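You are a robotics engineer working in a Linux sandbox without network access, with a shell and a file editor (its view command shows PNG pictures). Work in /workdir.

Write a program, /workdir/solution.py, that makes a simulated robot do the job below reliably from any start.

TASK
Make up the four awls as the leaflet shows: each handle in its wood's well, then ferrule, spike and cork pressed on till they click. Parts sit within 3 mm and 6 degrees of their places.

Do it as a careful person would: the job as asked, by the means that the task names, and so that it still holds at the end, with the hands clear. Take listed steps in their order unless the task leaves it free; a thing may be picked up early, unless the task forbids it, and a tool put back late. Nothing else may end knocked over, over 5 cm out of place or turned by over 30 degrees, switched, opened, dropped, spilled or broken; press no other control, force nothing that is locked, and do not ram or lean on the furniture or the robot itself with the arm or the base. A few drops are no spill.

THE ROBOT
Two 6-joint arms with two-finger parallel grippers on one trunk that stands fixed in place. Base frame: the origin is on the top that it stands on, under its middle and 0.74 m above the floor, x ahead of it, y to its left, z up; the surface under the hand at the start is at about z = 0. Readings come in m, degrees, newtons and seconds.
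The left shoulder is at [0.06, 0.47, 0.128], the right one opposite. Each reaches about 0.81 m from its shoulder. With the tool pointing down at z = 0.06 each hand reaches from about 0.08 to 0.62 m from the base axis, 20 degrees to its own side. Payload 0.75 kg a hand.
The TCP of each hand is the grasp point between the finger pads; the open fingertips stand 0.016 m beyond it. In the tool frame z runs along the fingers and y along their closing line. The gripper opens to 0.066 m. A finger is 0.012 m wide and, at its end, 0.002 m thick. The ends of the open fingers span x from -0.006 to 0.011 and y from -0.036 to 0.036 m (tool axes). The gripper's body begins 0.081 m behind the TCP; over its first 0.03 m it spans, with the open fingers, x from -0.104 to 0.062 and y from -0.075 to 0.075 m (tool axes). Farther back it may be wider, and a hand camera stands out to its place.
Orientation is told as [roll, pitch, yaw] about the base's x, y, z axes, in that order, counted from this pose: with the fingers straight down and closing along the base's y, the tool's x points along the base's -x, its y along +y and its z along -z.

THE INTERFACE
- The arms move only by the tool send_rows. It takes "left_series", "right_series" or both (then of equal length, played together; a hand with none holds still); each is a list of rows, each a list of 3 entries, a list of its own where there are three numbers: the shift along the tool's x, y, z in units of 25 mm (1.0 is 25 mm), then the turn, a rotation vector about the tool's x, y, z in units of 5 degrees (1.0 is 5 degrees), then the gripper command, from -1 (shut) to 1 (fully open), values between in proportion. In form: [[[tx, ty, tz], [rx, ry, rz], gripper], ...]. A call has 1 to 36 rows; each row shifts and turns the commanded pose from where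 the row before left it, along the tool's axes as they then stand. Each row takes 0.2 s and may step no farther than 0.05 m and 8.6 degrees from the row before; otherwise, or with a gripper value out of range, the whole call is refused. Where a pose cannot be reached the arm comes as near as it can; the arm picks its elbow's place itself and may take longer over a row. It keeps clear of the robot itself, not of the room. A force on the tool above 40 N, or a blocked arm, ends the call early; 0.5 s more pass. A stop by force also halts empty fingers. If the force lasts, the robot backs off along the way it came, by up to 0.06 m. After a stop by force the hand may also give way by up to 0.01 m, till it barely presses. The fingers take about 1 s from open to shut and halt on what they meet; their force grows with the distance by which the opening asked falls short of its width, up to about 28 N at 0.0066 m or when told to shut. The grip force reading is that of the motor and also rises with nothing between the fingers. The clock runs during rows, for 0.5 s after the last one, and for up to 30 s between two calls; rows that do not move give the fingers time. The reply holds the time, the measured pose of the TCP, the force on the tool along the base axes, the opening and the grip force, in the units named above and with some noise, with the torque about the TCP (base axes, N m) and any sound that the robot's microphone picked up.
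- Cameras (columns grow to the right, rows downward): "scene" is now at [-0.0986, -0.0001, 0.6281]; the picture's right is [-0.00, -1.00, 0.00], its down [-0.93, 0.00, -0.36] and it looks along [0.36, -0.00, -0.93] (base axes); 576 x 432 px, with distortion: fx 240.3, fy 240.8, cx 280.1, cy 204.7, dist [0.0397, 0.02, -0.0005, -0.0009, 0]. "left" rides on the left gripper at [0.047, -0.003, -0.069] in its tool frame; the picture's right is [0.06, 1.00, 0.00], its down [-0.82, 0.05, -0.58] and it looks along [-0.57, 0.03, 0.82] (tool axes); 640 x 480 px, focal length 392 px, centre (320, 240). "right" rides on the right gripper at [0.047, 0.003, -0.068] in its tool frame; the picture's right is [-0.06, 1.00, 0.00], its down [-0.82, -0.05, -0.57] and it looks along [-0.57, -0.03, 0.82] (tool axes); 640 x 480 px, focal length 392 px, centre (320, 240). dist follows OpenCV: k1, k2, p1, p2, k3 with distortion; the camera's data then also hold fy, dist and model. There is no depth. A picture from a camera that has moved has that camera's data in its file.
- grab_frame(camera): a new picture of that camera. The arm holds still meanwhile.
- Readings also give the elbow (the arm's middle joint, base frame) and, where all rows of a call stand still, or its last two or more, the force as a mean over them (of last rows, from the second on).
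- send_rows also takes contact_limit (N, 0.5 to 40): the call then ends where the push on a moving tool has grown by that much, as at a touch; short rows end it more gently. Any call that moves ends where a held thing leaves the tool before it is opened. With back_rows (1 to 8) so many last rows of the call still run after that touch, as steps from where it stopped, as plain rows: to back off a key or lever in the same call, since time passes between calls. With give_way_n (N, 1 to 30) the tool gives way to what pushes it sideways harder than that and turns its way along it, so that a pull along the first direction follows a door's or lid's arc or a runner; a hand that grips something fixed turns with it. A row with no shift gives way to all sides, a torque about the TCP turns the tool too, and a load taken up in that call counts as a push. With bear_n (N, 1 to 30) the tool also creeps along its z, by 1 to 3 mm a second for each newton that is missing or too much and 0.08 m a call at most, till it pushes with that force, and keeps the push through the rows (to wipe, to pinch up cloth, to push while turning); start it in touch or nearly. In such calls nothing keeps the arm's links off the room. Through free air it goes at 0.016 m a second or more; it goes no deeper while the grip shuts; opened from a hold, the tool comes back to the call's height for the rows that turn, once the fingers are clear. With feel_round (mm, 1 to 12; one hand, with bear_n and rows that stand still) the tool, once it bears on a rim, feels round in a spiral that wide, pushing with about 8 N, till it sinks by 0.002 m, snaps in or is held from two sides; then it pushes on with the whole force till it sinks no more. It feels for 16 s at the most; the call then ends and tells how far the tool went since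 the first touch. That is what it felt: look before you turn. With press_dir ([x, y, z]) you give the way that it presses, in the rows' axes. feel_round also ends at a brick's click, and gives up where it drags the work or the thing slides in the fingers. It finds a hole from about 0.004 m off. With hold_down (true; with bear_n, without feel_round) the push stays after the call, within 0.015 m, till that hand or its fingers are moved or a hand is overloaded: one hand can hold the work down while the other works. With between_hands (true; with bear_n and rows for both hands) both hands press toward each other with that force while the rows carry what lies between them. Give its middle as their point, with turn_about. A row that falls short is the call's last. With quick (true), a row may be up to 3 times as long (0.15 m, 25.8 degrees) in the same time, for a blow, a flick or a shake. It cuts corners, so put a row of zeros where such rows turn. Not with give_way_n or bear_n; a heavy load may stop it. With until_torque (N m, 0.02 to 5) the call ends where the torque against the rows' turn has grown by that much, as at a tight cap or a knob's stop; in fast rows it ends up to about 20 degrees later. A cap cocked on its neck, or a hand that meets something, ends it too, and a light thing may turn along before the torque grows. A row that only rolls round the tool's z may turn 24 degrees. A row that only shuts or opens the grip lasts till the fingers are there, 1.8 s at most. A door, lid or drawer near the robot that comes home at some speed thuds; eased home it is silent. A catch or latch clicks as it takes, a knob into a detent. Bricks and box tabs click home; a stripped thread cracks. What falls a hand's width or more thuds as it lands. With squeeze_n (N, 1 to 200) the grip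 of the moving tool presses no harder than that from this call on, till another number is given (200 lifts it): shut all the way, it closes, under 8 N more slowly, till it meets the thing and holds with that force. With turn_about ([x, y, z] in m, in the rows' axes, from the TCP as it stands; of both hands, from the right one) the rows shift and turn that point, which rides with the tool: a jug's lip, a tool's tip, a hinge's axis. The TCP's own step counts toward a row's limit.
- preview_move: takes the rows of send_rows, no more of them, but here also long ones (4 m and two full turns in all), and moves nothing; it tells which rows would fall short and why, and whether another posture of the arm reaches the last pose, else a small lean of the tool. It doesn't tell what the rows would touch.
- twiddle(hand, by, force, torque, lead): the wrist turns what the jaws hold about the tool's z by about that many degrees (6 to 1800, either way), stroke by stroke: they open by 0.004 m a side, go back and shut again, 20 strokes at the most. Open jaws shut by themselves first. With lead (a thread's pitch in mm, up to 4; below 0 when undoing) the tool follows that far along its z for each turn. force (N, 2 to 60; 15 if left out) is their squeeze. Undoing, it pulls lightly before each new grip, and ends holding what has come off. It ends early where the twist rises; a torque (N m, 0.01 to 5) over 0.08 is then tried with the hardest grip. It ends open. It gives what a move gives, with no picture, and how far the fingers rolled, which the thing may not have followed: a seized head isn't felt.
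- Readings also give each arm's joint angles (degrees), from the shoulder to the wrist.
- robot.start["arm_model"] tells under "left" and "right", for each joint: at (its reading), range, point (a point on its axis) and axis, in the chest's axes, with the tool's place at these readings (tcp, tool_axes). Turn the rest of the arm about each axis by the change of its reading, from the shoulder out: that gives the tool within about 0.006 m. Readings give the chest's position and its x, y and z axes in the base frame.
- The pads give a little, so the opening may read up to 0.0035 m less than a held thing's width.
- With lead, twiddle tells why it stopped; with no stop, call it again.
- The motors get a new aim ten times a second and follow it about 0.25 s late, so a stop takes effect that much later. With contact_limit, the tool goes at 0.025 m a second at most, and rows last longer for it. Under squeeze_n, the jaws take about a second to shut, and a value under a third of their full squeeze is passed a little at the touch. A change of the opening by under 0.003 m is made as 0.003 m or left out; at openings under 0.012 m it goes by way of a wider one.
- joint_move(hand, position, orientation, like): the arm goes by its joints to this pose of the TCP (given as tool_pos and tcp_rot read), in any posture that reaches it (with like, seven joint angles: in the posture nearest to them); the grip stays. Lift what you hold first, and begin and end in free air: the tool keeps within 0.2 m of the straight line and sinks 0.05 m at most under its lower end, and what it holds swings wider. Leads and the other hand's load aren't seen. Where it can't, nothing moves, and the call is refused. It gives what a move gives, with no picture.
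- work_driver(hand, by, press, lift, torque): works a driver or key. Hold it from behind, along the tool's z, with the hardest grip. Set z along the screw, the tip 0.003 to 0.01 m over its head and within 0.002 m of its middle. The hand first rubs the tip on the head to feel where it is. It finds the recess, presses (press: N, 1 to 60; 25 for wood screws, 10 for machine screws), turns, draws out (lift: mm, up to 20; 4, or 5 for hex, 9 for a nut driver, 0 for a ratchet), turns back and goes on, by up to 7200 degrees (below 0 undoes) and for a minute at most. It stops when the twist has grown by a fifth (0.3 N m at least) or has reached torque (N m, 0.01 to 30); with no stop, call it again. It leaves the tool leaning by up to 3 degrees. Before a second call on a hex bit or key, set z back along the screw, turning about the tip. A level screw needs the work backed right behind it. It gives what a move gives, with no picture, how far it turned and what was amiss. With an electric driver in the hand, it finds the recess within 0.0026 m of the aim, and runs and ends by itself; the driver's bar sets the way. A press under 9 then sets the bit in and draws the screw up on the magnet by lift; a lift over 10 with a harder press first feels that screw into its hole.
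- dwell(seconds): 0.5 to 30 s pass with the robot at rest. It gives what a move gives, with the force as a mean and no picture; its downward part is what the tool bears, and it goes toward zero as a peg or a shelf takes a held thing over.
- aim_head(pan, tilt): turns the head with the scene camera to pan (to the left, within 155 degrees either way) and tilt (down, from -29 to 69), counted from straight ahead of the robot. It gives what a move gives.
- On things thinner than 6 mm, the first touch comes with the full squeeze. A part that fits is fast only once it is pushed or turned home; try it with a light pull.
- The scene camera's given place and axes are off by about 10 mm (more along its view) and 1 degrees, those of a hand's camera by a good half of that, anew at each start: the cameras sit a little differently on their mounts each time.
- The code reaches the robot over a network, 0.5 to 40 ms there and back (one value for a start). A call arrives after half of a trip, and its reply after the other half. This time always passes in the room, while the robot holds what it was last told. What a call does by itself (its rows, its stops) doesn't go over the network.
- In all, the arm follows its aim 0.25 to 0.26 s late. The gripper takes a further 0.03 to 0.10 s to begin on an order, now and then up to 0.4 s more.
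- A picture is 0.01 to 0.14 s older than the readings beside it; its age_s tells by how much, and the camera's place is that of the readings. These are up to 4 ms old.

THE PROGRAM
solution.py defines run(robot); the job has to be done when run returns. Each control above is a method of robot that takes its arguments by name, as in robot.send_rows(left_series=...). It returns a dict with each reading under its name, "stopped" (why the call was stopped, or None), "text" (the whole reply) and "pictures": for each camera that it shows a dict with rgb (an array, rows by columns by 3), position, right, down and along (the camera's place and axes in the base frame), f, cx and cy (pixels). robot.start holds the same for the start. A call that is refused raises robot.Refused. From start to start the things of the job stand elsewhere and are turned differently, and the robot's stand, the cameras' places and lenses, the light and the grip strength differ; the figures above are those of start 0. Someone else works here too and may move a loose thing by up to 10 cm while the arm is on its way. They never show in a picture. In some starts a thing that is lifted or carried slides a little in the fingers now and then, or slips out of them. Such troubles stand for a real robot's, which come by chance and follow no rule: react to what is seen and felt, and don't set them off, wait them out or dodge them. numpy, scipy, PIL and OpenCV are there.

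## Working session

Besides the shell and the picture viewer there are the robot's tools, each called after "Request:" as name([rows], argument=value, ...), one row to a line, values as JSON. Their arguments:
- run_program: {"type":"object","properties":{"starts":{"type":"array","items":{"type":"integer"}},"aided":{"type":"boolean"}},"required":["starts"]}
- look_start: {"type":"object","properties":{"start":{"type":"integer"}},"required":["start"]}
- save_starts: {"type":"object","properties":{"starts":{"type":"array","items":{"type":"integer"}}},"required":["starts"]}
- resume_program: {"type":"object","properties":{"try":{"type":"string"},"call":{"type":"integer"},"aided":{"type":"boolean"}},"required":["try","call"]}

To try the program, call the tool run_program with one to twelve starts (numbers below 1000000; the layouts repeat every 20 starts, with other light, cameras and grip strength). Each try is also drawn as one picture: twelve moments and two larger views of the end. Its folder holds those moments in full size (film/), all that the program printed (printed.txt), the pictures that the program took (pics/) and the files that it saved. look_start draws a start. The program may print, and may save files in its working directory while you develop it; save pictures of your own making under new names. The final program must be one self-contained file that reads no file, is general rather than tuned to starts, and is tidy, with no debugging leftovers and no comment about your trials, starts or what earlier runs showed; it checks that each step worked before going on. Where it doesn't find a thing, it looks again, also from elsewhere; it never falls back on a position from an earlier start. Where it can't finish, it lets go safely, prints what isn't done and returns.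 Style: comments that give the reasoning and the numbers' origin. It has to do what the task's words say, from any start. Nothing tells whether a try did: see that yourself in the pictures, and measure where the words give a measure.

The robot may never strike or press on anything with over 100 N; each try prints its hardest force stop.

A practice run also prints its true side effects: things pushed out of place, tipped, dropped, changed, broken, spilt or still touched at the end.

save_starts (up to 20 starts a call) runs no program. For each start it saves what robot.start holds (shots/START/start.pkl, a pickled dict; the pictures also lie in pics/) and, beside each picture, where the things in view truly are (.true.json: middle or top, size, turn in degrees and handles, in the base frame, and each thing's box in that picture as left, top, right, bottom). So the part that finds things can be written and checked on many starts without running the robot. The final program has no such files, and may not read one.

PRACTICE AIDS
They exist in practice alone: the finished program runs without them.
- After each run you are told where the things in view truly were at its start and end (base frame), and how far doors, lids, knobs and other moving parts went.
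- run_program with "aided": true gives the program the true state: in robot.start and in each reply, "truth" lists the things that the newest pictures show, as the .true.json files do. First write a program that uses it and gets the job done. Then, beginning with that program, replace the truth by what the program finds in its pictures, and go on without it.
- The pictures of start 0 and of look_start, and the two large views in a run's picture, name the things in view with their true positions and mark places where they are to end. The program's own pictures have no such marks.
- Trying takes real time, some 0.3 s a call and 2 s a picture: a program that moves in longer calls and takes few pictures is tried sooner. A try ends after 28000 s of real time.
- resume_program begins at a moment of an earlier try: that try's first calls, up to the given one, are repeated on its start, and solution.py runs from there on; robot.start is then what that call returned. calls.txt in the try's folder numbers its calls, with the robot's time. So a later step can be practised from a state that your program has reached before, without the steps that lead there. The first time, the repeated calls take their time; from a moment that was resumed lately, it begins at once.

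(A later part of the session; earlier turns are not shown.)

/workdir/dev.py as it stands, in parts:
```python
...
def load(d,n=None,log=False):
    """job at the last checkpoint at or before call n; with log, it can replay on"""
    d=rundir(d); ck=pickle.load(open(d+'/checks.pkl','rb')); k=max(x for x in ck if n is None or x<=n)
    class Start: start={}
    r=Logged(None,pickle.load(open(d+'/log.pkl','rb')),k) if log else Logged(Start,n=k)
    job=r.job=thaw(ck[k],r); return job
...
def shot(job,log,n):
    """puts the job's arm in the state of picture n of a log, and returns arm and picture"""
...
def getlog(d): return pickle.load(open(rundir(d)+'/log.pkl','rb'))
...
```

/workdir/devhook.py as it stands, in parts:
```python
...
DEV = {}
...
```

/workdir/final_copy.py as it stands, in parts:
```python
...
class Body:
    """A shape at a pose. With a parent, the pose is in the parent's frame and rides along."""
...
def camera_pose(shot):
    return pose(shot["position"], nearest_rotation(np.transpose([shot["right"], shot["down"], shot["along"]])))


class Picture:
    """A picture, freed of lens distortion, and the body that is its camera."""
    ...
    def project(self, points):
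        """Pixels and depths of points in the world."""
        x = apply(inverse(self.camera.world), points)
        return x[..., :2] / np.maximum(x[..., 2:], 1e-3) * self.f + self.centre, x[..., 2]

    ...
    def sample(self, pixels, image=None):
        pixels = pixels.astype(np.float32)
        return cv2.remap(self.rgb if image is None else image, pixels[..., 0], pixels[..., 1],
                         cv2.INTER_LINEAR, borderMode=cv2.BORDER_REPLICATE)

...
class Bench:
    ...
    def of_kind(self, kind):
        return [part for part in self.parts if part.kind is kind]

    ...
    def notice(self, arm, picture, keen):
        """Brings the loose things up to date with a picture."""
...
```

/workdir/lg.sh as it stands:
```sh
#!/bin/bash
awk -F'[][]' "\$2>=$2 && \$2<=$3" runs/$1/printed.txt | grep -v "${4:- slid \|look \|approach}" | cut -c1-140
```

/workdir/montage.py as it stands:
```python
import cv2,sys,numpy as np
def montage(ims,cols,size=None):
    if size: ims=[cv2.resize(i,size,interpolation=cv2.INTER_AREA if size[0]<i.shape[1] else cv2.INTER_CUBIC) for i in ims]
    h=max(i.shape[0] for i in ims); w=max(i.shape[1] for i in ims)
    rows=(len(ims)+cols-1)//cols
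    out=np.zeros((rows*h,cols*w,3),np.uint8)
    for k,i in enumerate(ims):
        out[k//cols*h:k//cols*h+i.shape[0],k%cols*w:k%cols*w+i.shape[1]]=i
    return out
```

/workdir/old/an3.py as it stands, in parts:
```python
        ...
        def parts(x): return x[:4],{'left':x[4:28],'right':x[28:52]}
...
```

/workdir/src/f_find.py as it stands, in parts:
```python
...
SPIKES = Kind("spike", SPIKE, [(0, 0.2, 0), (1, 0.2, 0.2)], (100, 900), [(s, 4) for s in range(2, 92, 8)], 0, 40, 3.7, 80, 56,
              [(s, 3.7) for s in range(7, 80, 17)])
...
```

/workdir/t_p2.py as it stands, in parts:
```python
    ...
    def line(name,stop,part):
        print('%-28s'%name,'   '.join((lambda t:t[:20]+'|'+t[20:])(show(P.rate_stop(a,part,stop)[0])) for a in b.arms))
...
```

View /workdir/v/m.png

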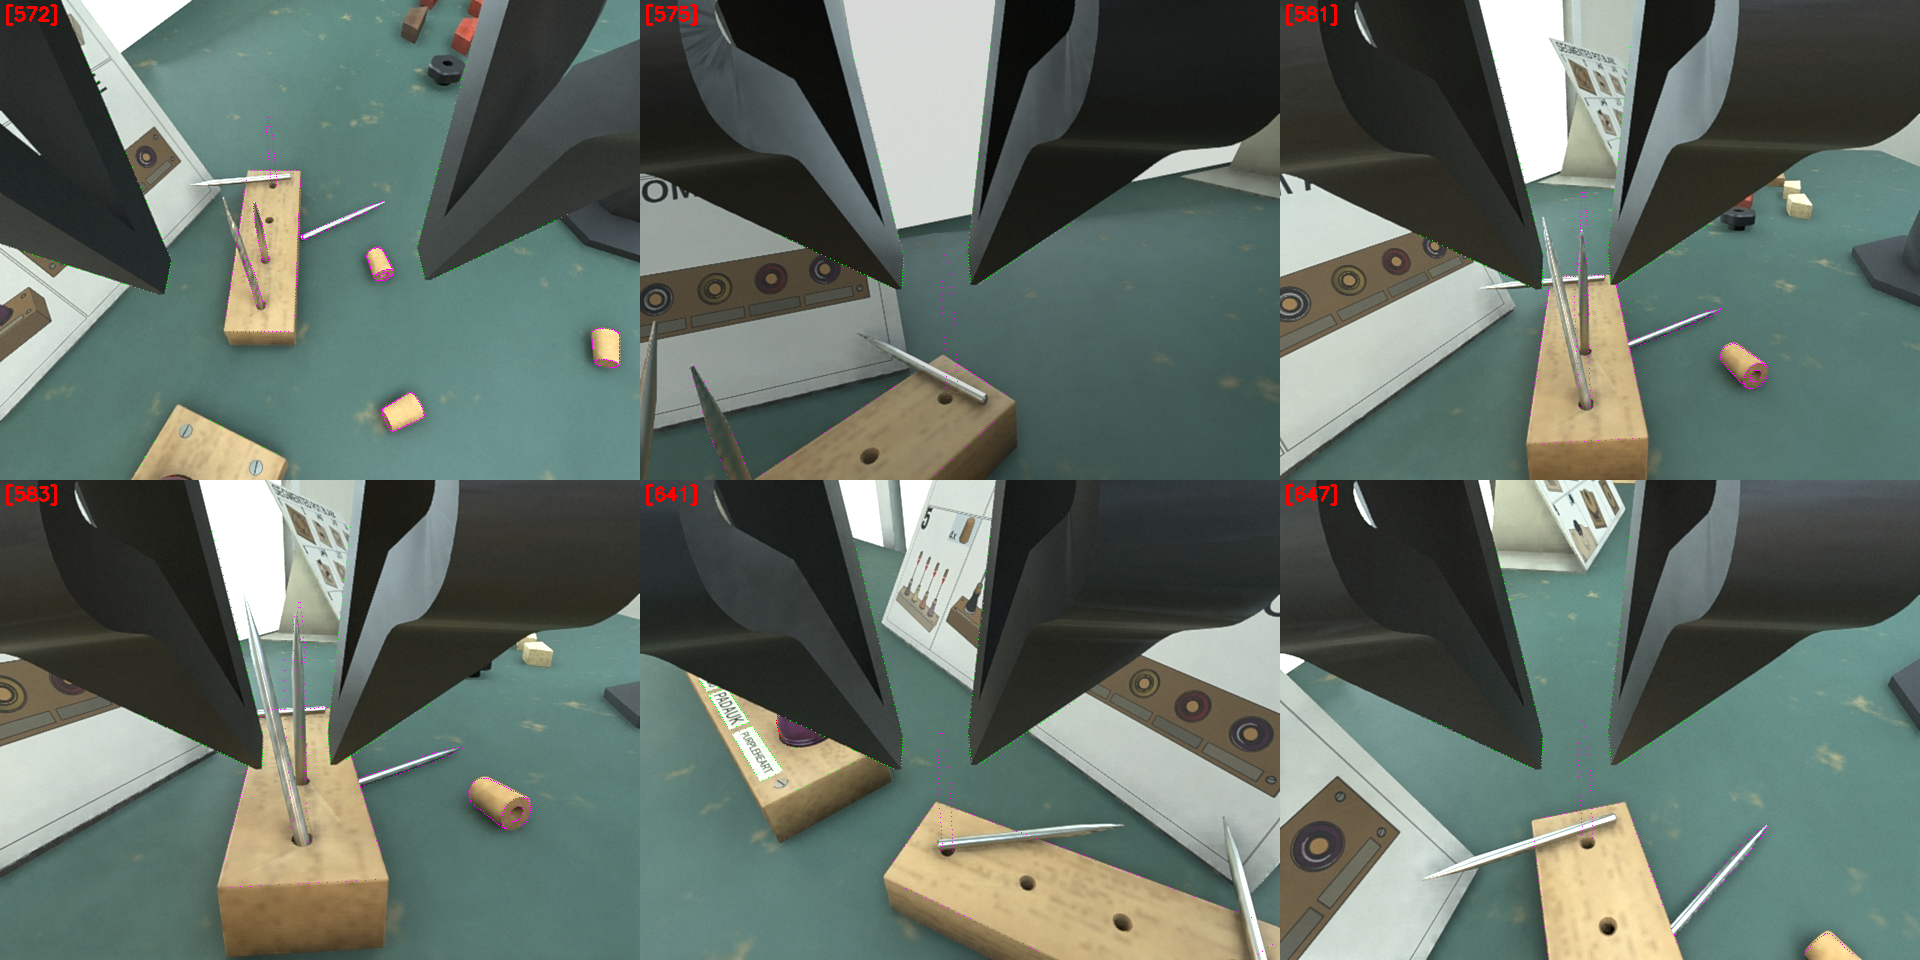

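```bash
cd /workdir && cat > /tmp/q1.py <<'E'
from dev import *
log=getlog('045_start75')
for n in (488,491,502,519,547,550,572,575,581,641,647,654,660):
    job=load('045_start75',n); b=job.bench; DEV['robot']=None
    arm,pic=shot(job,log,n)
    b.missed.add(SPIKES)
    for p in b.of_kind(SPIKES):
        if p.parent is None or (p.parent is b.block and (abs(p.T[1,3]+0.06)<0.01 or (n>600 and abs(p.T[1,3]-0.06)<0.01))): b.parts.remove(p)
    print('--',n); b.notice(arm,pic,True)
E
./py /tmp/q1.py 2>&1 | cut -c1-130 | grep -v "vacancy.* 0$"; ./lg.sh 045_start77 482 700 " slid \|look \|approach\|vacancy.* 0$\|held\|base\|trim\|press\|line up\|felt\|dipped\|lowered" | head -90
```

```text
-- 488
   slid spike 0.30 0.30
 vacancy spike [ 386.89 -294.67   54.28] 0.30
-- 491
   slid spike 0.38 0.71
 vacancy spike [ 387.55 -301.36   54.25] 0.71
-- 502
   slid spike 0.29 0.29
 vacancy spike [ 386.31 -294.92   54.23] 0.29
-- 519
 vacancy spike [ 387.72 -294.93   53.99] 0.57
-- 547
   slid spike 0.30 0.30
 vacancy spike [ 386.92 -295.08   54.21] 0.30
 new spike None [ 317.64 -306.40    2.46] 0.00 [ 1.08  1.00  1.14 75.00  0.86]
-- 550
   slid spike 0.24 0.23
 vacancy spike [ 371.06 -259.11   54.17] 0.24
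   slid spike 0.25 0.82
 vacancy spike [ 387.59 -301.32   53.94] 0.82
-- 572
 vacancy spike [ 339.91 -185.57   53.95] 0.88
 new spike None [ 318.23 -306.83    2.46] 0.00 [ 0.96  1.00  1.12 65.00  0.75]
-- 575
   slid spike 0.08 0.10
 vacancy spike [ 370.65 -259.82   53.96] 0.08
   slid spike 0.14 0.12
 vacancy spike [ 386.68 -296.47   54.08] 0.14
-- 581
   slid spike block 0.85 0.85
-- 641
   slid spike 0.06 0.13
 vacancy spike [ 337.96 -185.47   53.58] 0.13
   slid spike 0.10 0.10
 vacancy spike [ 354.32 -221.97   53.61] 0.10
   slid spike 0.15 0.14
 vacancy spike [ 370.69 -258.47   53.63] 0.15
 new spike None [ 390.67 -211.42   22.04] 25.00 [ 0.90  1.00  0.75 82.00  0.44]
-- 647
   slid spike 0.20 0.26
 vacancy spike [ 369.56 -260.36   53.74] 0.26
   slid spike 0.14 0.16
 vacancy spike [ 385.89 -296.87   53.73] 0.14
-- 654
   slid spike 0.19 0.29
 vacancy spike [ 337.02 -185.43   53.42] 0.29
   slid spike 0.42 0.45
 vacancy spike [ 353.30 -221.96   53.42] 0.42
 new spike None [ 379.14 -208.87   24.50] -34.00 [ 0.82  0.77  0.98 59.00  0.66]
-- 660
   slid spike 0.10 0.08
 vacancy spike [ 353.97 -222.76   54.25] 0.10
   slid spike 0.25 0.22
 vacancy spike [ 370.32 -259.27   54.25] 0.25
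   slid spike 0.29 0.40
 vacancy spike [ 386.67 -295.78   54.25] 0.29
[482] DROPPED spike [ 361.8 -293.6   94.3]
[485] SETBACK dropped on purpose
[487] forget spike [ 361.5 -293.8  134.6]
[492] vacancy spike [ 369.8 -294.2   55.7] 0.94
[492] costs [3.4 3.2 1.7 2.1] 1
[492] plan spike [ 445.2 -386.0   54.2] right 1.70 25 to [366.4  85.2]
[495] see spike 0.94
[497] see spike 0.91
[499] grip spike 3.80
[502] DROPPED spike [ 441.6 -393.8   98.9]
[505] SETBACK dropped on purpose
[507] forget spike [ 440.2 -394.7  138.5]
[512] vacancy spike [ 444.6 -386.1   54.2] 0.20
[512] new spike None [ 472.1 -442.8   13.6] 14.00 [ 1.0  1.0  1.1 67.0  0.9]
[512] costs [3.5 1.7 2.1 1.7] 1
[512] plan spike [ 472.1 -442.8   13.6] right 1.72 35 to [366.4  85.2]
[512] makeshift right 3.22 [ 0.0  0.0 41.0] skew -34.85 [ 0.0 -0.2 -1.0] 25.52
[515] see spike 0.80
[517] see spike 0.76
[522] grip spike 1.90
[525] stop False [ 191.3 -333.7    2.5] [0.7 0.7 0.0] 35.01 q [ 45.8   8.9 126.6   0.6  50.0  -0.1]
[538] costs [3.5 1.7 2.1 3.6] 1
[538] plan spike [ 418.8 -356.9   53.6] right 1.71 25 to [366.4  85.2]
[541] see spike 0.96
[543] see spike 0.85
[545] grip spike 3.80
[548] stop True [366.4  85.2  66.0] [-0.0 -0.0  1.0] 0.98 q [61.2 54.1 37.2 -0.0 63.6  0.4]
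[564] see spike 0.98
[568] see spike 0.92
[570] see spike 0.94
[572] grip spike 2.10
[574] !! None snap
[578] see spike 0.94
[578] costs [0.5 1.0 3.6] 1
[578] plan spike [ 393.0 -325.5   53.6] right 0.54 15 to [366.7  21.4]
[582] see spike 0.92
[584] see spike 0.93
[588] grip spike 3.80
[591] stop True [366.7  21.4  66.0] [-0.0 -0.0  1.0] 0.18 q [57.8 48.6 45.1  1.3 71.3 -3.3]
[607] see spike 0.89
[610] see spike 0.91
[612] see spike 0.95
[614] grip spike 1.70
[617] !! None snap
[621] see spike 0.88
[621] costs [0.5 3.6] 1
[621] plan spike [ 368.9 -293.9   55.4] right 0.48 5 to [365.9 -43.9]
[624] block [ 405.1 -341.1   13.2] 40.00 [  0.8   0.9   1.0 129.0   1.0]
[624] see spike 0.42
[624] SETBACK the spike was not seen
[627] costs [1.0 3.6] 1
[627] plan spike [ 367.9 -295.5   55.4] right 0.99 5 to [365.9 -43.9]
[630] block [ 405.5 -342.4   13.2] 40.12 [ 0.8  0.7  1.0 87.0  1.0]
[630] see spike 0.42
[630] SETBACK the spike was not seen
[633] costs [1.4 3.6] 1
[633] plan spike [ 367.9 -296.5   55.9] right 1.42 5 to [365.9 -43.9]
[636] see spike 0.41
[636] forget spike [ 367.5 -295.4   55.4]
[636] SETBACK the spike was not seen
[636] TRUTH unmodelled steel spike [ 363.0 -294.0   74.0] 0
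[642] vacancy spike [ 364.4 -297.3   53.3] 0.64
[642] vacancy spike [ 392.2 -325.6   53.8] 0.40
[642] vacancy spike [ 417.9 -356.2   53.8] 0.15
[642] vacancy spike [ 443.6 -386.9   53.8] 0.27
[645] vacancy spike [ 364.2 -295.3   55.1] 0.75
[645] vacancy spike [ 391.9 -325.8   53.6] 0.19
[648] vacancy spike [ 360.8 -295.3   53.7] 0.75
[648] vacancy spike [ 443.3 -387.3   53.6] 0.23
[648] new ferrule None [ 328.5 -149.5   39.2] 90.00 [ 0.9  0.8  0.6 24.0  0.5]
[648] TRUTH unmodelled steel spike [ 222.0 -305.0    2.0] 90
[659] vacancy spike [ 366.5 -107.7  113.7] 0.37
[659] forget ferrule [ 328.5 -149.5   39.2]
[670] vacancy spike [ 364.2 -293.8   53.9] 0.80
[670] vacancy spike [ 392.2 -327.1   54.2] 0.23
[670] vacancy spike [ 417.9 -357.8   54.2] 0.15
[670] vacancy spike [ 443.6 -388.4   54.2] 0.19
[670] forget spike [ 360.3 -270.3   25.9]
[670] new spike None [ 221.8 -305.3    2.5] 0.00 [ 0.9  1.0  1.1 80.0  0.8]
[681] costs [3.6] 1
[681] plan spike [ 221.8 -305.3    2.5] right 3.61 60 to [365.9 -43.9]
[681] makeshift right 0.94 [-2.7  0.0 41.0] skew 20.00 [ 0.0  0.0 -1.0] 21.58
[684] see spike 0.83
[686] see spike 0.99
[691] grip spike 3.80
[694] stop False [ 191.3 -333.7    2.5] [0.7 0.7 0.0] 35.00 q [ 45.9   5.0 130.8   0.4  43.8   0.1]
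```

```bash
cd /workdir && ./lg.sh 045_start68 715 1110 " slid \|look \|approach\|vacancy.* 0$\|held\|base\|press\|line up\|dipped\|lowered\|costs" | head -120
```

```text
[715] see spike 0.91
[716] trim [0.7 0.6 0.8]
[717] trim [-0.3 -0.5  0.5]
[718] grip spike 3.70
[721] DROPPED spike [ 404.3 -224.2   92.8]
[724] SETBACK dropped on purpose
[726] forget spike [ 404.2 -223.9  132.7]
[731] vacancy spike [ 382.6 -150.7   54.2] 0.16
[731] vacancy spike [ 396.2 -188.3   54.2] 0.23
[731] vacancy spike [ 409.8 -226.0   54.3] 0.22
[731] block [ 403.3 -207.3   13.2] 19.76 [  0.9   1.0   1.0 135.0   0.9]
[731] new spike None [ 475.3 -213.4    2.5] 0.00 [ 1.0  1.0  1.1 80.0  0.8]
[731] plan spike [ 425.1 -264.9   54.5] right 0.90 15 to [316.9  58.1]
[731] TRUTH unmodelled steel spike [ 473.0 -212.0    2.0] 90
[734] forget spike [ 488.9 -332.6    2.5]
[734] new spike None [ 473.8 -212.8    2.5] 0.00 [ 0.9  0.8  1.0 67.0  0.8]
[734] see spike 0.24
[734] SETBACK the spike was not seen
[737] plan spike [ 424.7 -265.4   54.4] right 1.45 15 to [316.9  58.1]
[740] see spike 0.24
[740] SETBACK the spike was not seen
[743] plan spike [ 424.0 -266.2   54.4] right 1.90 15 to [316.9  58.1]
[747] see spike 0.10
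[747] forget spike [ 424.3 -263.9   55.4]
[747] SETBACK the spike was not seen
[753] vacancy spike [ 422.4 -262.2   53.7] 0.49
[759] vacancy spike [316.8  -5.9 113.6] 0.42
[759] vacancy spike [316.1  57.6 113.3] 0.57
[770] vacancy spike [ 383.3 -150.2   53.6] 0.16
[770] vacancy spike [ 396.8 -187.9   53.6] 0.29
[784] vacancy spike [ 382.5 -151.0   54.8] 0.20
[784] vacancy spike [ 395.9 -188.6   54.7] 0.27
[784] vacancy spike [ 409.4 -226.3   54.6] 0.39
[784] vacancy spike [ 422.7 -264.7   54.4] 0.61
[791] plan spike [ 472.7 -210.9    2.5] right 3.75 -55 to [316.9  58.1]
[791] makeshift right 1.19 [-5.0  0.0 24.0] skew -32.61 [-0.3  0.3 -0.9] 25.52
[795] vacancy spike [ 408.8 -228.4   53.2] 0.13
[795] see spike 1.12
[797] see spike 0.57
[798] trim [ 0.1  0.6 -0.6]
[799] felt [ 1.1 -0.1  8.7] [1.3, 0.7, 0.7]
[800] felt [ 1.1 -0.2  8.7] [0.5, -0.8, 2.2]
[802] grip spike 0.00
[804] SETBACK the fingers missed the spike
[807] plan spike [ 473.1 -215.1    3.9] right 3.96 -55 to [316.9  58.1]
[807] makeshift right 2.24 [-3.2  0.0 24.0] skew -0.00 [-0.0  0.1 -1.0] 17.70
[811] vacancy spike [ 409.3 -228.1   53.5] 0.10
[811] forget spike [ 478.4 -212.1    5.6]
[811] new spike None [ 482.0 -208.2    2.5] 0.00 [ 1.0  0.9  1.1 69.0  0.5]
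[811] SETBACK the spike was gone
[817] vacancy spike [ 421.3 -262.1   54.8] 0.61
[820] vacancy spike [ 381.8 -151.2   54.7] 0.27
[820] vacancy spike [ 395.4 -188.9   54.6] 0.19
[820] vacancy spike [ 409.0 -226.5   54.6] 0.26
[820] vacancy spike [ 422.7 -264.1   54.5] 0.42
[823] vacancy spike [316.8  -5.9 113.6] 0.46
[823] vacancy spike [316.4  58.3 114.3] 0.53
[856] plan spike [ 481.9 -209.6    2.5] right 3.88 50 to [316.9  58.1]
[856] makeshift right 0.84 [-4.2  0.0 75.0] skew -19.68 [-0.1  0.2 -1.0] 21.58
[859] see spike 0.88
[861] see spike 0.95
[862] trim [ 0.2  1.4 -0.6]
[863] trim [ 0.3 -0.4 -0.8]
[864] felt [1.0 0.5 8.6] [-0.7, -0.4, 0.7]
[865] felt [ 0.7 -0.1  8.8] [-1.1, 0.5, 0.6]
[867] grip spike 3.70
[870] stop False [ 248.8 -108.8    2.5] [-0.5 -0.9  0.0] 35.04 q [ 63.4  15.4 118.8  -1.2  34.7   1.6]
[876] felt [-1.2 -0.5 11.2] [-0.6, -1.2, -1.1]
[877] felt [ 0.2  1.2 11.2] [-1.5, -1.8, 0.4]
[878] felt [-0.0  0.9 11.0] [-1.6, -1.4, 0.4]
[882] plan spike [ 226.5 -146.6    2.5] right 6.26 -90 to [316.9  58.1]
[885] see spike 0.77
[887] see spike 1.02
[888] trim [-0.2  0.4 -0.5]
[889] felt [1.0 0.8 7.0] [0.2, -0.3, -0.2]
[890] felt [0.5 0.8 7.0] [0.0, 0.0, 4.8]
[891] felt [0.6 0.7 7.0] [-0.9, -0.2, 3.3]
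[893] grip spike 3.70
[896] stop False [ 275.0 -152.4    2.5] [-0.0 -1.0  0.0] 6.26 q [ 52.6  23.7 106.2  -0.1  49.9 -40.2]
[902] felt [-0.3 -0.5 11.6] [-0.1, 0.3, -1.1]
[903] felt [ 0.9  1.3 11.3] [0.2, -0.1, 4.8]
[904] felt [ 0.6  1.2 11.3] [-1.1, -1.9, 3.9]
[907] plan spike [ 275.0 -200.0    2.5] right 2.74 -45 to [316.9  58.1]
[910] see spike 0.90
[912] see spike 0.98
[913] trim [-0.8  0.8 -0.2]
[914] felt [0.9 0.4 8.1] [-3.3, -5.1, 9.1]
[915] felt [1.5 1.0 7.9] [-1.7, -1.2, 6.5]
[917] grip spike 3.20
[920] stop True [316.9  58.1  66.0] [-0.0 -0.0  1.0] 1.73 q [49.5 48.2 57.2 46.4 65.1 89.7]
[929] trimmed [ 0.0 -0.7  2.6]
[930] felt [ 0.0 -1.3  3.5] [-2.9, -3.4, -0.8]
[931] felt [ 1.1 -0.2 -1.3] [2.3, 2.0, 0.0]
[934] felt [-0.3 -0.5  8.2] [-3.1, -2.4, 0.0]
[935] felt [0.9 1.1 8.1] [2.7, 3.1, 5.1]
[939] see spike 0.97
[943] see spike 0.91
[945] see spike 0.89
[946] trim [ 0.5 -1.4  0.7]
[947] trim [ 0.1  0.1 -0.1]
[948] grip spike 1.50
[951] !! None snap
[955] see spike 0.87
[1000] vacancy spike [ 382.1 -150.0   54.2] 0.29
[1000] vacancy spike [ 395.6 -187.7   54.1] 0.23
[1000] vacancy spike [ 422.6 -263.0   53.9] 0.17
[1020] vacancy spike [316.8  -5.9 113.6] 0.38
[1020] vacancy spike [ 381.4 -151.0   53.5] 0.62
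[1020] vacancy spike [ 395.8 -188.3   53.6] 0.40
[1031] vacancy spike [ 382.9 -150.7   54.6] 0.17
[1031] vacancy spike [ 396.4 -188.4   54.6] 0.22
[1031] vacancy spike [ 409.9 -226.1   54.7] 0.23
[1031] vacancy spike [ 423.4 -263.7   54.7] 0.43
[1031] new spike None [ 453.3 -296.1   19.5] 21.00 [ 0.7  1.0  0.8 82.0  0.5]
[1031] plan spike [ 453.3 -296.1   19.5] right 3.92 -35 to [316.9  -5.8]
[1031] makeshift right 1.42 [ 0.0  0.0 24.0] skew 0.00 [-0.0  0.0 -1.0] 17.70
[1034] forget spike [ 452.0 -296.6   19.0]
[1034] SETBACK the spike was gone
[1040] vacancy spike [ 382.6 -151.5   53.6] 0.14
[1040] vacancy spike [ 396.1 -189.1   53.7] 0.28
```

```bash
cd /workdir && for d in runs/0[2-4][0-9]_start*; do f=$d/printed.txt; [ -f $f ] || continue; grep -n "left the tool\|slid in the fingers\|not between the fingers" $f | while IFS=: read ln rest; do k=$(head -$ln $f | grep -o "grip [a-z]*" | tail -1); dr=$(head -$ln $f | tail -6 | grep -c DROPPED); echo "${d#runs/} $k $dr $(echo $rest | cut -c1-70)"; done; done | awk '$4==0 || $2==0' | cut -c1-120 | head -70; ls -d runs/0[2-4][0-9]_start* | wc -l
```

```text
034_start0 grip cork 0 [615] !! stopped in row 23 (left hand): the held thing left the tool; 
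034_start0 grip cork 0 Setback: stopped in row 23 (left hand): the held thing left the tool; 
034_start0 grip cork 0 [615] SETBACK stopped in row 23 (left hand): the held thing left the t
034_start2 grip handle 0 [90] !! stopped in row 9 (left hand): the held thing left the tool; th
034_start2 grip handle 0 Setback: stopped in row 9 (left hand): the held thing left the tool; t
034_start2 grip handle 0 [90] SETBACK stopped in row 9 (left hand): the held thing left the too
036_start8 grip ferrule 0 [245] !! stopped in row 4 (left hand): the held thing left the tool; t
036_start8 grip ferrule 0 Setback: stopped in row 4 (left hand): the held thing left the tool; t
036_start8 grip ferrule 0 [245] SETBACK stopped in row 4 (left hand): the held thing left the to
036_start8 grip cork 0 [615] !! stopped in row 21 (left hand): the held thing left the tool; 
036_start8 grip cork 0 Setback: stopped in row 21 (left hand): the held thing left the tool; 
036_start8 grip cork 0 [615] SETBACK stopped in row 21 (left hand): the held thing left the t
036_start8 grip cork 0 <run_path>.Setback: stopped in row 21 (left hand): the held thing left
038_start0 grip spike 0 [433] !! stopped in row 7 (right hand): the held thing left the tool; 
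038_start0 grip spike 0 Setback: stopped in row 7 (right hand): the held thing left the tool; 
038_start0 grip spike 0 [433] SETBACK stopped in row 7 (right hand): the held thing left the t
040_start19 grip spike 0 Setback: the spike was not between the fingers
040_start19 grip spike 0 [1115] SETBACK the spike was not between the fingers
040_start25 grip spike 0 Setback: the spike slid in the fingers
040_start25 grip spike 0 [596] SETBACK the spike slid in the fingers
040_start25 grip spike 0 Setback: the spike slid in the fingers
040_start25 grip spike 0 [612] SETBACK the spike slid in the fingers
040_start34 grip spike 0 Setback: the spike slid in the fingers
040_start34 grip spike 0 [620] SETBACK the spike slid in the fingers
040_start34 grip spike 0 [701] !! stopped in row 9 (right hand): the held thing left the tool; 
040_start34 grip spike 0 Setback: stopped in row 9 (right hand): the held thing left the tool; 
040_start34 grip spike 0 [701] SETBACK stopped in row 9 (right hand): the held thing left the t
041_start49 grip handle 0 Setback: the handle slid in the fingers
041_start49 grip handle 0 [293] SETBACK the handle slid in the fingers
042_start52 grip handle 0 [148] !! stopped in row 7 (left hand): the held thing left the tool; t
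042_start52 grip handle 0 Setback: stopped in row 7 (left hand): the held thing left the tool; t
042_start52 grip handle 0 [148] SETBACK stopped in row 7 (left hand): the held thing left the to
042_start54 grip handle 0 [167] !! stopped in row 11 (left hand): the held thing left the tool; 
042_start54 grip handle 0 Setback: stopped in row 11 (left hand): the held thing left the tool; 
042_start54 grip handle 0 [167] SETBACK stopped in row 11 (left hand): the held thing left the t
042_start66 grip handle 0 [171] !! stopped in row 7 (left hand): the held thing left the tool; t
042_start66 grip handle 0 Setback: stopped in row 7 (left hand): the held thing left the tool; t
042_start66 grip handle 0 [171] SETBACK stopped in row 7 (left hand): the held thing left the to
043_start108  0 Setback: stopped in row 10 (left hand): the held thing left the tool; 
043_start111  0 Setback: stopped in row 5 (left hand): the held thing left the tool; t
130
```

```bash
cd /workdir && ls shots | tr '\n' ' '; cat > /tmp/q2.py <<'E'
from dev import *
ims=[]
for s in range(20):
    st=pickle.load(open('shots/%d/start.pkl'%s,'rb')); sh=st['pictures']['scene']
    pic=Picture(sh,Body(None,camera_pose(sh)))
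    x,y=np.meshgrid(np.arange(0.7,-0.1,-0.004),np.arange(0.9,-0.8,-0.004),indexing='ij')
    im=pic.sample(pic.project(np.stack([x,y,0*x],-1))[0])[:,:,::-1]; im=np.clip(im*200/np.percentile(im,97),0,255).astype('u1').copy()
    for yy,c in ((0.56,(0,0,255)),(0.66,(0,255,255)),(-0.5,(0,0,255))):
        u=int((0.9-yy)/0.004); cv2.line(im,(u,0),(u,200),c,1)
    cv2.putText(im,str(s),(3,14),0,0.5,(0,0,255),2); ims.append(im)
cv2.imwrite('v/m.png',montage(ims,4))
E
./py /tmp/q2.py
```

```text
0 1 10 11 12 13 14 15 16 17 18 19 2 3 4 5 6 7 8 9 
```

View /workdir/v/m.png

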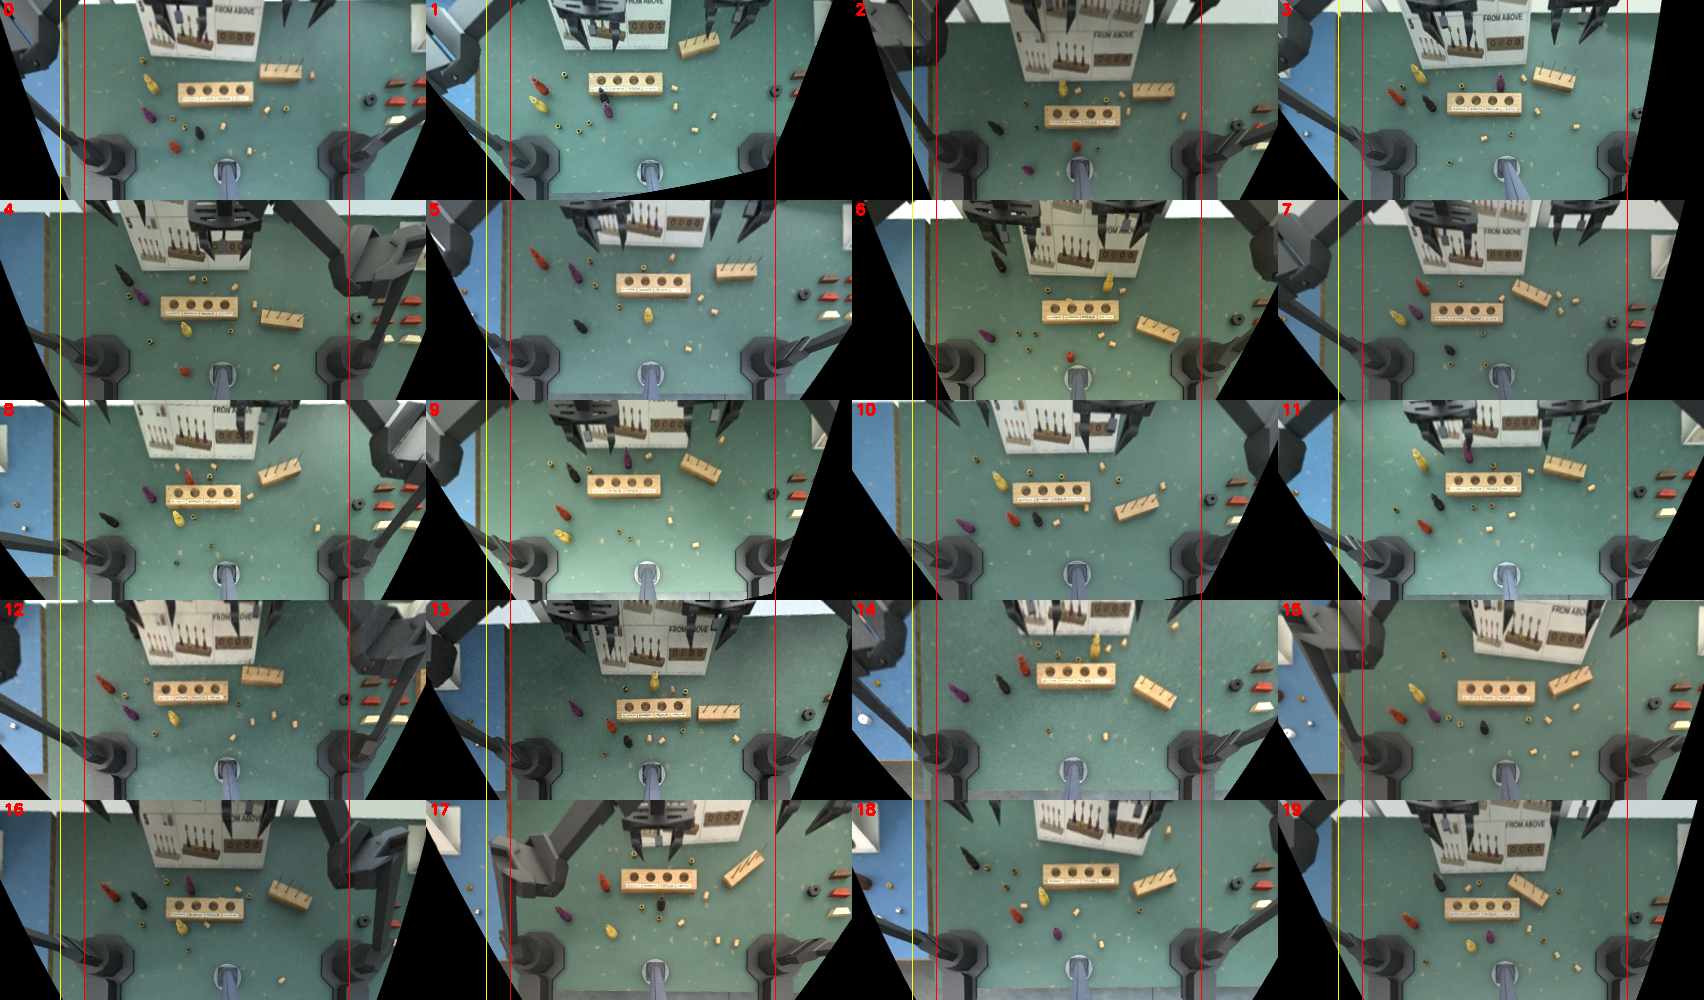

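```bash
cd /workdir && cat src/e_room.py; grep -n -B3 -A3 "^WALLS" src/*.py
```

```text
# ---------------------------------------------------------------- obstacles and paths

def edge_points(corners, pairs, spacing):
    return np.vstack([segment(corners[a], corners[b], int(length(corners[a] - corners[b]) / spacing) + 2, 0, 1)[0]
                      for a, b in pairs])


BOX_EDGES = [(a, a + bit) for bit in (1, 2, 4) for a in range(8) if not a & bit]
# The gripper's body, measured in one hand's pictures of the other: a bar that carries the fingers, and a block
# that stands out opposite the camera.
PALM = [Convex(box_corners(*ends) * MM) for ends in (((-35, -75, -151), (32, 75, -77)), ((-106, -25, -151), (0, 25, -88)))]
PALM_POINTS = np.unique(np.vstack([edge_points(box.corners, BOX_EDGES, 0.04) for box in PALM]).round(5), axis=0)
# A finger as a wedge from its tip to the body; y counts from the pad.
FINGER = Convex(np.array([[x, y, z] for xs, ys, z in (((-3, 9), (0, 2), 16.4), ((-38, 31), (0, 40), -77))
                          for x in xs for y in ys]) * MM)
FINGER_POINTS = np.unique(edge_points(FINGER.corners, [(0, 4), (1, 5), (2, 6), (3, 7)], 0.012).round(5), axis=0)


class Room:
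    """Everything that an arm can run into: solids (bodies made of convex pieces) and balls."""

    def __init__(self, arms, fixtures, parts):
        self.arms, self.fixtures, self.parts = arms, fixtures, parts

    @property
    def solids(self):
        return self.fixtures + [part for part in self.parts if not len(part.kind.balls)]

    @staticmethod
    def links(arm, q):
        """Balls along the forearm, at the wrist and round the camera: centres and radii."""
        _, elbow, wrist = arm.chain.frames(q + arm.errors[:6])
        centres = [elbow + (wrist - elbow) * k for k in np.linspace(0, 1, 7)]
        centres += [apply(arm.pose_at(q), p) for p in ([0, 0, -0.16], [0.052, 0, -0.078])]
        return np.stack(centres, -2), np.r_[np.full(8, 0.055), 0.02]

    def robot_balls(self, arm, other_arm=True):
        """The head's mast, the arms' bases and the other arm, as (x, y, z, radius)."""
        balls = [[0, 0, 0.015, 0.055]] + [[-0.13 * z, 0, z, 0.048] for z in np.arange(0.05, 0.6, 0.04)]
        for other in self.arms:
            balls += [[*other.chain.shoulder[:2], z, radius] for z, radius in ((-0.03, 0.115), (0.05, 0.075), (0.12, 0.08))]
            if other is not arm and other_arm:
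                balls += [*np.column_stack(self.links(other, other.q)), [*apply(other.hand.T, [-0.02, 0, -0.08]), 0.14]]
        return np.array(balls)

    def outer_points(self, arm, T, opening, load):
        """Balls on the fingers, the palm (which counts as 3 mm larger) and the load: centres and radii."""
        fingers = np.vstack([(FINGER_POINTS + [0, opening / 2, 0]) * [1, side, 1] for side in (1, -1)])
        own = np.vstack([np.c_[fingers, np.zeros(len(fingers))], np.c_[PALM_POINTS, np.full(len(PALM_POINTS), 3 * MM)], load])
        return apply(T, own[:, :3]), own[:, 3]

    def clearance(self, arm, q, opening, skip=(), landing=False):
        """The least distance between the arm, at each of these angles, and anything but skip. A landing is
        planned ahead: the other arm will have made way, and fingers and load may near the table."""
        T = arm.pose_at(q)
        balls = np.vstack([self.robot_balls(arm, not landing)]
                          + [part.balls(part.world) for part in self.parts if part not in skip and part is not arm.held])
        load = arm.held.balls(arm.held.T) if arm.held and not landing else np.zeros((0, 4))
        own, links = self.outer_points(arm, T, opening, load), self.links(arm, q)
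        points, radii = np.concatenate([own[0], links[0]], 1), np.r_[own[1], links[1]]
        gaps = [(points[..., 2] - radii)[:, 2 * len(FINGER_POINTS) if landing else 0:]]
        # Only what comes near the box round all the points can matter.
        lo, hi = points.min(0).min(0), points.max(0).max(0)
        balls = balls[length(np.clip(balls[:, :3], lo, hi) - balls[:, :3]) < balls[:, 3] + 0.11]
        for body in self.solids:
            for solid in body.shape.solids if body not in skip else []:
                planes = solid.planes @ inverse(body.world)
                if (box_corners(lo, hi) @ planes[:, :3].T + planes[:, 3]).min(0).max() < 0.11:
                    gaps.append((planes[:, :3] @ points.reshape(-1, 3).T + planes[:, 3:]).max(0).reshape(len(q), -1) - radii)
        rounded = slice(len(own[1]) - len(load), None)
        centres = points[:, rounded]
        between = cdist(centres.reshape(-1, 3), balls[:, :3]).reshape(*centres.shape[:2], len(balls)) - balls[:, 3]
        local = apply(inverse(T), balls[:, :3])
        local[..., 1] = np.abs(local[..., 1])
        gaps += [between.min(2, initial=1) - radii[rounded], FINGER.distance(local - [0, opening / 2, 0]) - balls[:, 3]]
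        gaps += [box.distance(local) - balls[:, 3] - 3 * MM for box in PALM]
        return np.min([gap.min(1, initial=1) for gap in gaps], axis=0)

    def route(self, arm, goal):
        """Corners of a path to the goal angles. Swinging the shoulder back lifts the hand nearly straight
        up and is possible in any posture, so paths rise that way, cross over and come down again."""
        def raised(q, angle):
            return q - np.array([0, min(angle * DEG, q[1] - arm.LOW[1]), 0, 0, 0, 0])

        def tightness(corners):
            """By how much the path falls short of 25 mm clearance, and of a height at which it passes over
            any loose thing (0.1 m at most) that has not been seen; near its ends, less will do."""
            q = np.vstack([np.linspace(a, b, int(np.abs(b - a).max() / (1.5 * DEG)) + 2) for a, b in zip(corners, corners[1:])])
            T, gap = arm.pose_at(q), self.clearance(arm, q, arm.opening)
            points, radii = self.outer_points(arm, T, arm.opening, arm.held.balls(arm.held.T) if arm.held else np.zeros((0, 4)))
            height, tcp = (points[..., 2] - radii).min(1), T[:, :3, 3]
            wanted = np.min([gap[end] + 0.15 * length(tcp - tcp[end]) for end in (0, -1)], axis=0)
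            lofty = np.min([height[end] + length((tcp - tcp[end])[:, :2]) for end in (0, -1)], axis=0)
            return max((np.minimum(wanted, 0.025) - gap).max(), (np.minimum(lofty, 0.11) - height).max() / 2)

        rises = sorted(((a, b) for a in (0, 6, 13, 22, 34) for b in (0, 6, 13, 22, 34)), key=sum)
        routes = [[raised(arm.q, a), raised(goal, b)] for a, b in rises]
        drawn_in = [np.r_[q[0], np.radians([-25, 110]), (arm.q[3:] + goal[3:]) / 2] for q in (arm.q, goal)]
        routes += [[raised(arm.q, a), *drawn_in, raised(goal, b)] for a, b in rises if a and b]
        best = None
        for corners in routes:
            corners = [arm.q] + [b for a, b in zip([arm.q, *corners], [*corners, goal]) if np.abs(b - a).max() > 1e-6]
            short = tightness(corners) if len(corners) > 1 else 0
            if best is None or short < best[0] - 1 * MM:
                best = short, corners[1:]
            if short < 2 * MM:
                break
        if best[0] > 12 * MM:
            raise Setback("there was no free path")
        return best[1]

    def travel(self, arm, goal):
        """Takes the hand to a pose by a free path, after the other arm has made way."""
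        for other in self.arms:
            if other is not arm and np.abs(other.q - self.home(other)).max() > 8 * DEG:
                self.park(other)
        arm.correct(None)
        arm.swing(self.route(arm, arm.solve(goal)) or [arm.q])
        arm.get_in_step()

    @staticmethod
    def home(arm):
        """Drawn in before its own shoulder, clear of the other arm's work and of the head's view."""
        return arm.chain.solve(pose(arm.chain.shoulder + [0.2, 0, 0.14], attitude(0, 0)))

    def park(self, arm):
        arm.correct(None)
        arm.swing(self.route(arm, self.home(arm)) or [arm.q])
src/c_vision.py-194-                [Convex([(x, y, z) for x, z in ((-0.006, 0), (0.0965, 0.28), (0.2, 0)) for y in (-0.22, 0.22)])])
src/c_vision.py-195-# The window behind the leaflet, and the neighbours' leaflets to either side. The origin is under the
src/c_vision.py-196-# leaflet's front foot, in line with the rack.
src/c_vision.py:197:WALLS = Compound([Convex(box_corners(*ends)) for ends in (((0.21, -1, -0.1), (0.6, 1, 1)), ((-0.1, 0.7, 0), (0.3, 1, 0.3)),
src/c_vision.py-198-                                                          ((-0.1, -1, 0), (0.3, -0.7, 0.3)))])
src/c_vision.py-199-
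src/c_vision.py-200-# The parts' profiles were fitted to their outlines in close pictures. Gloss shifts the edges of metal, so those count less.
```

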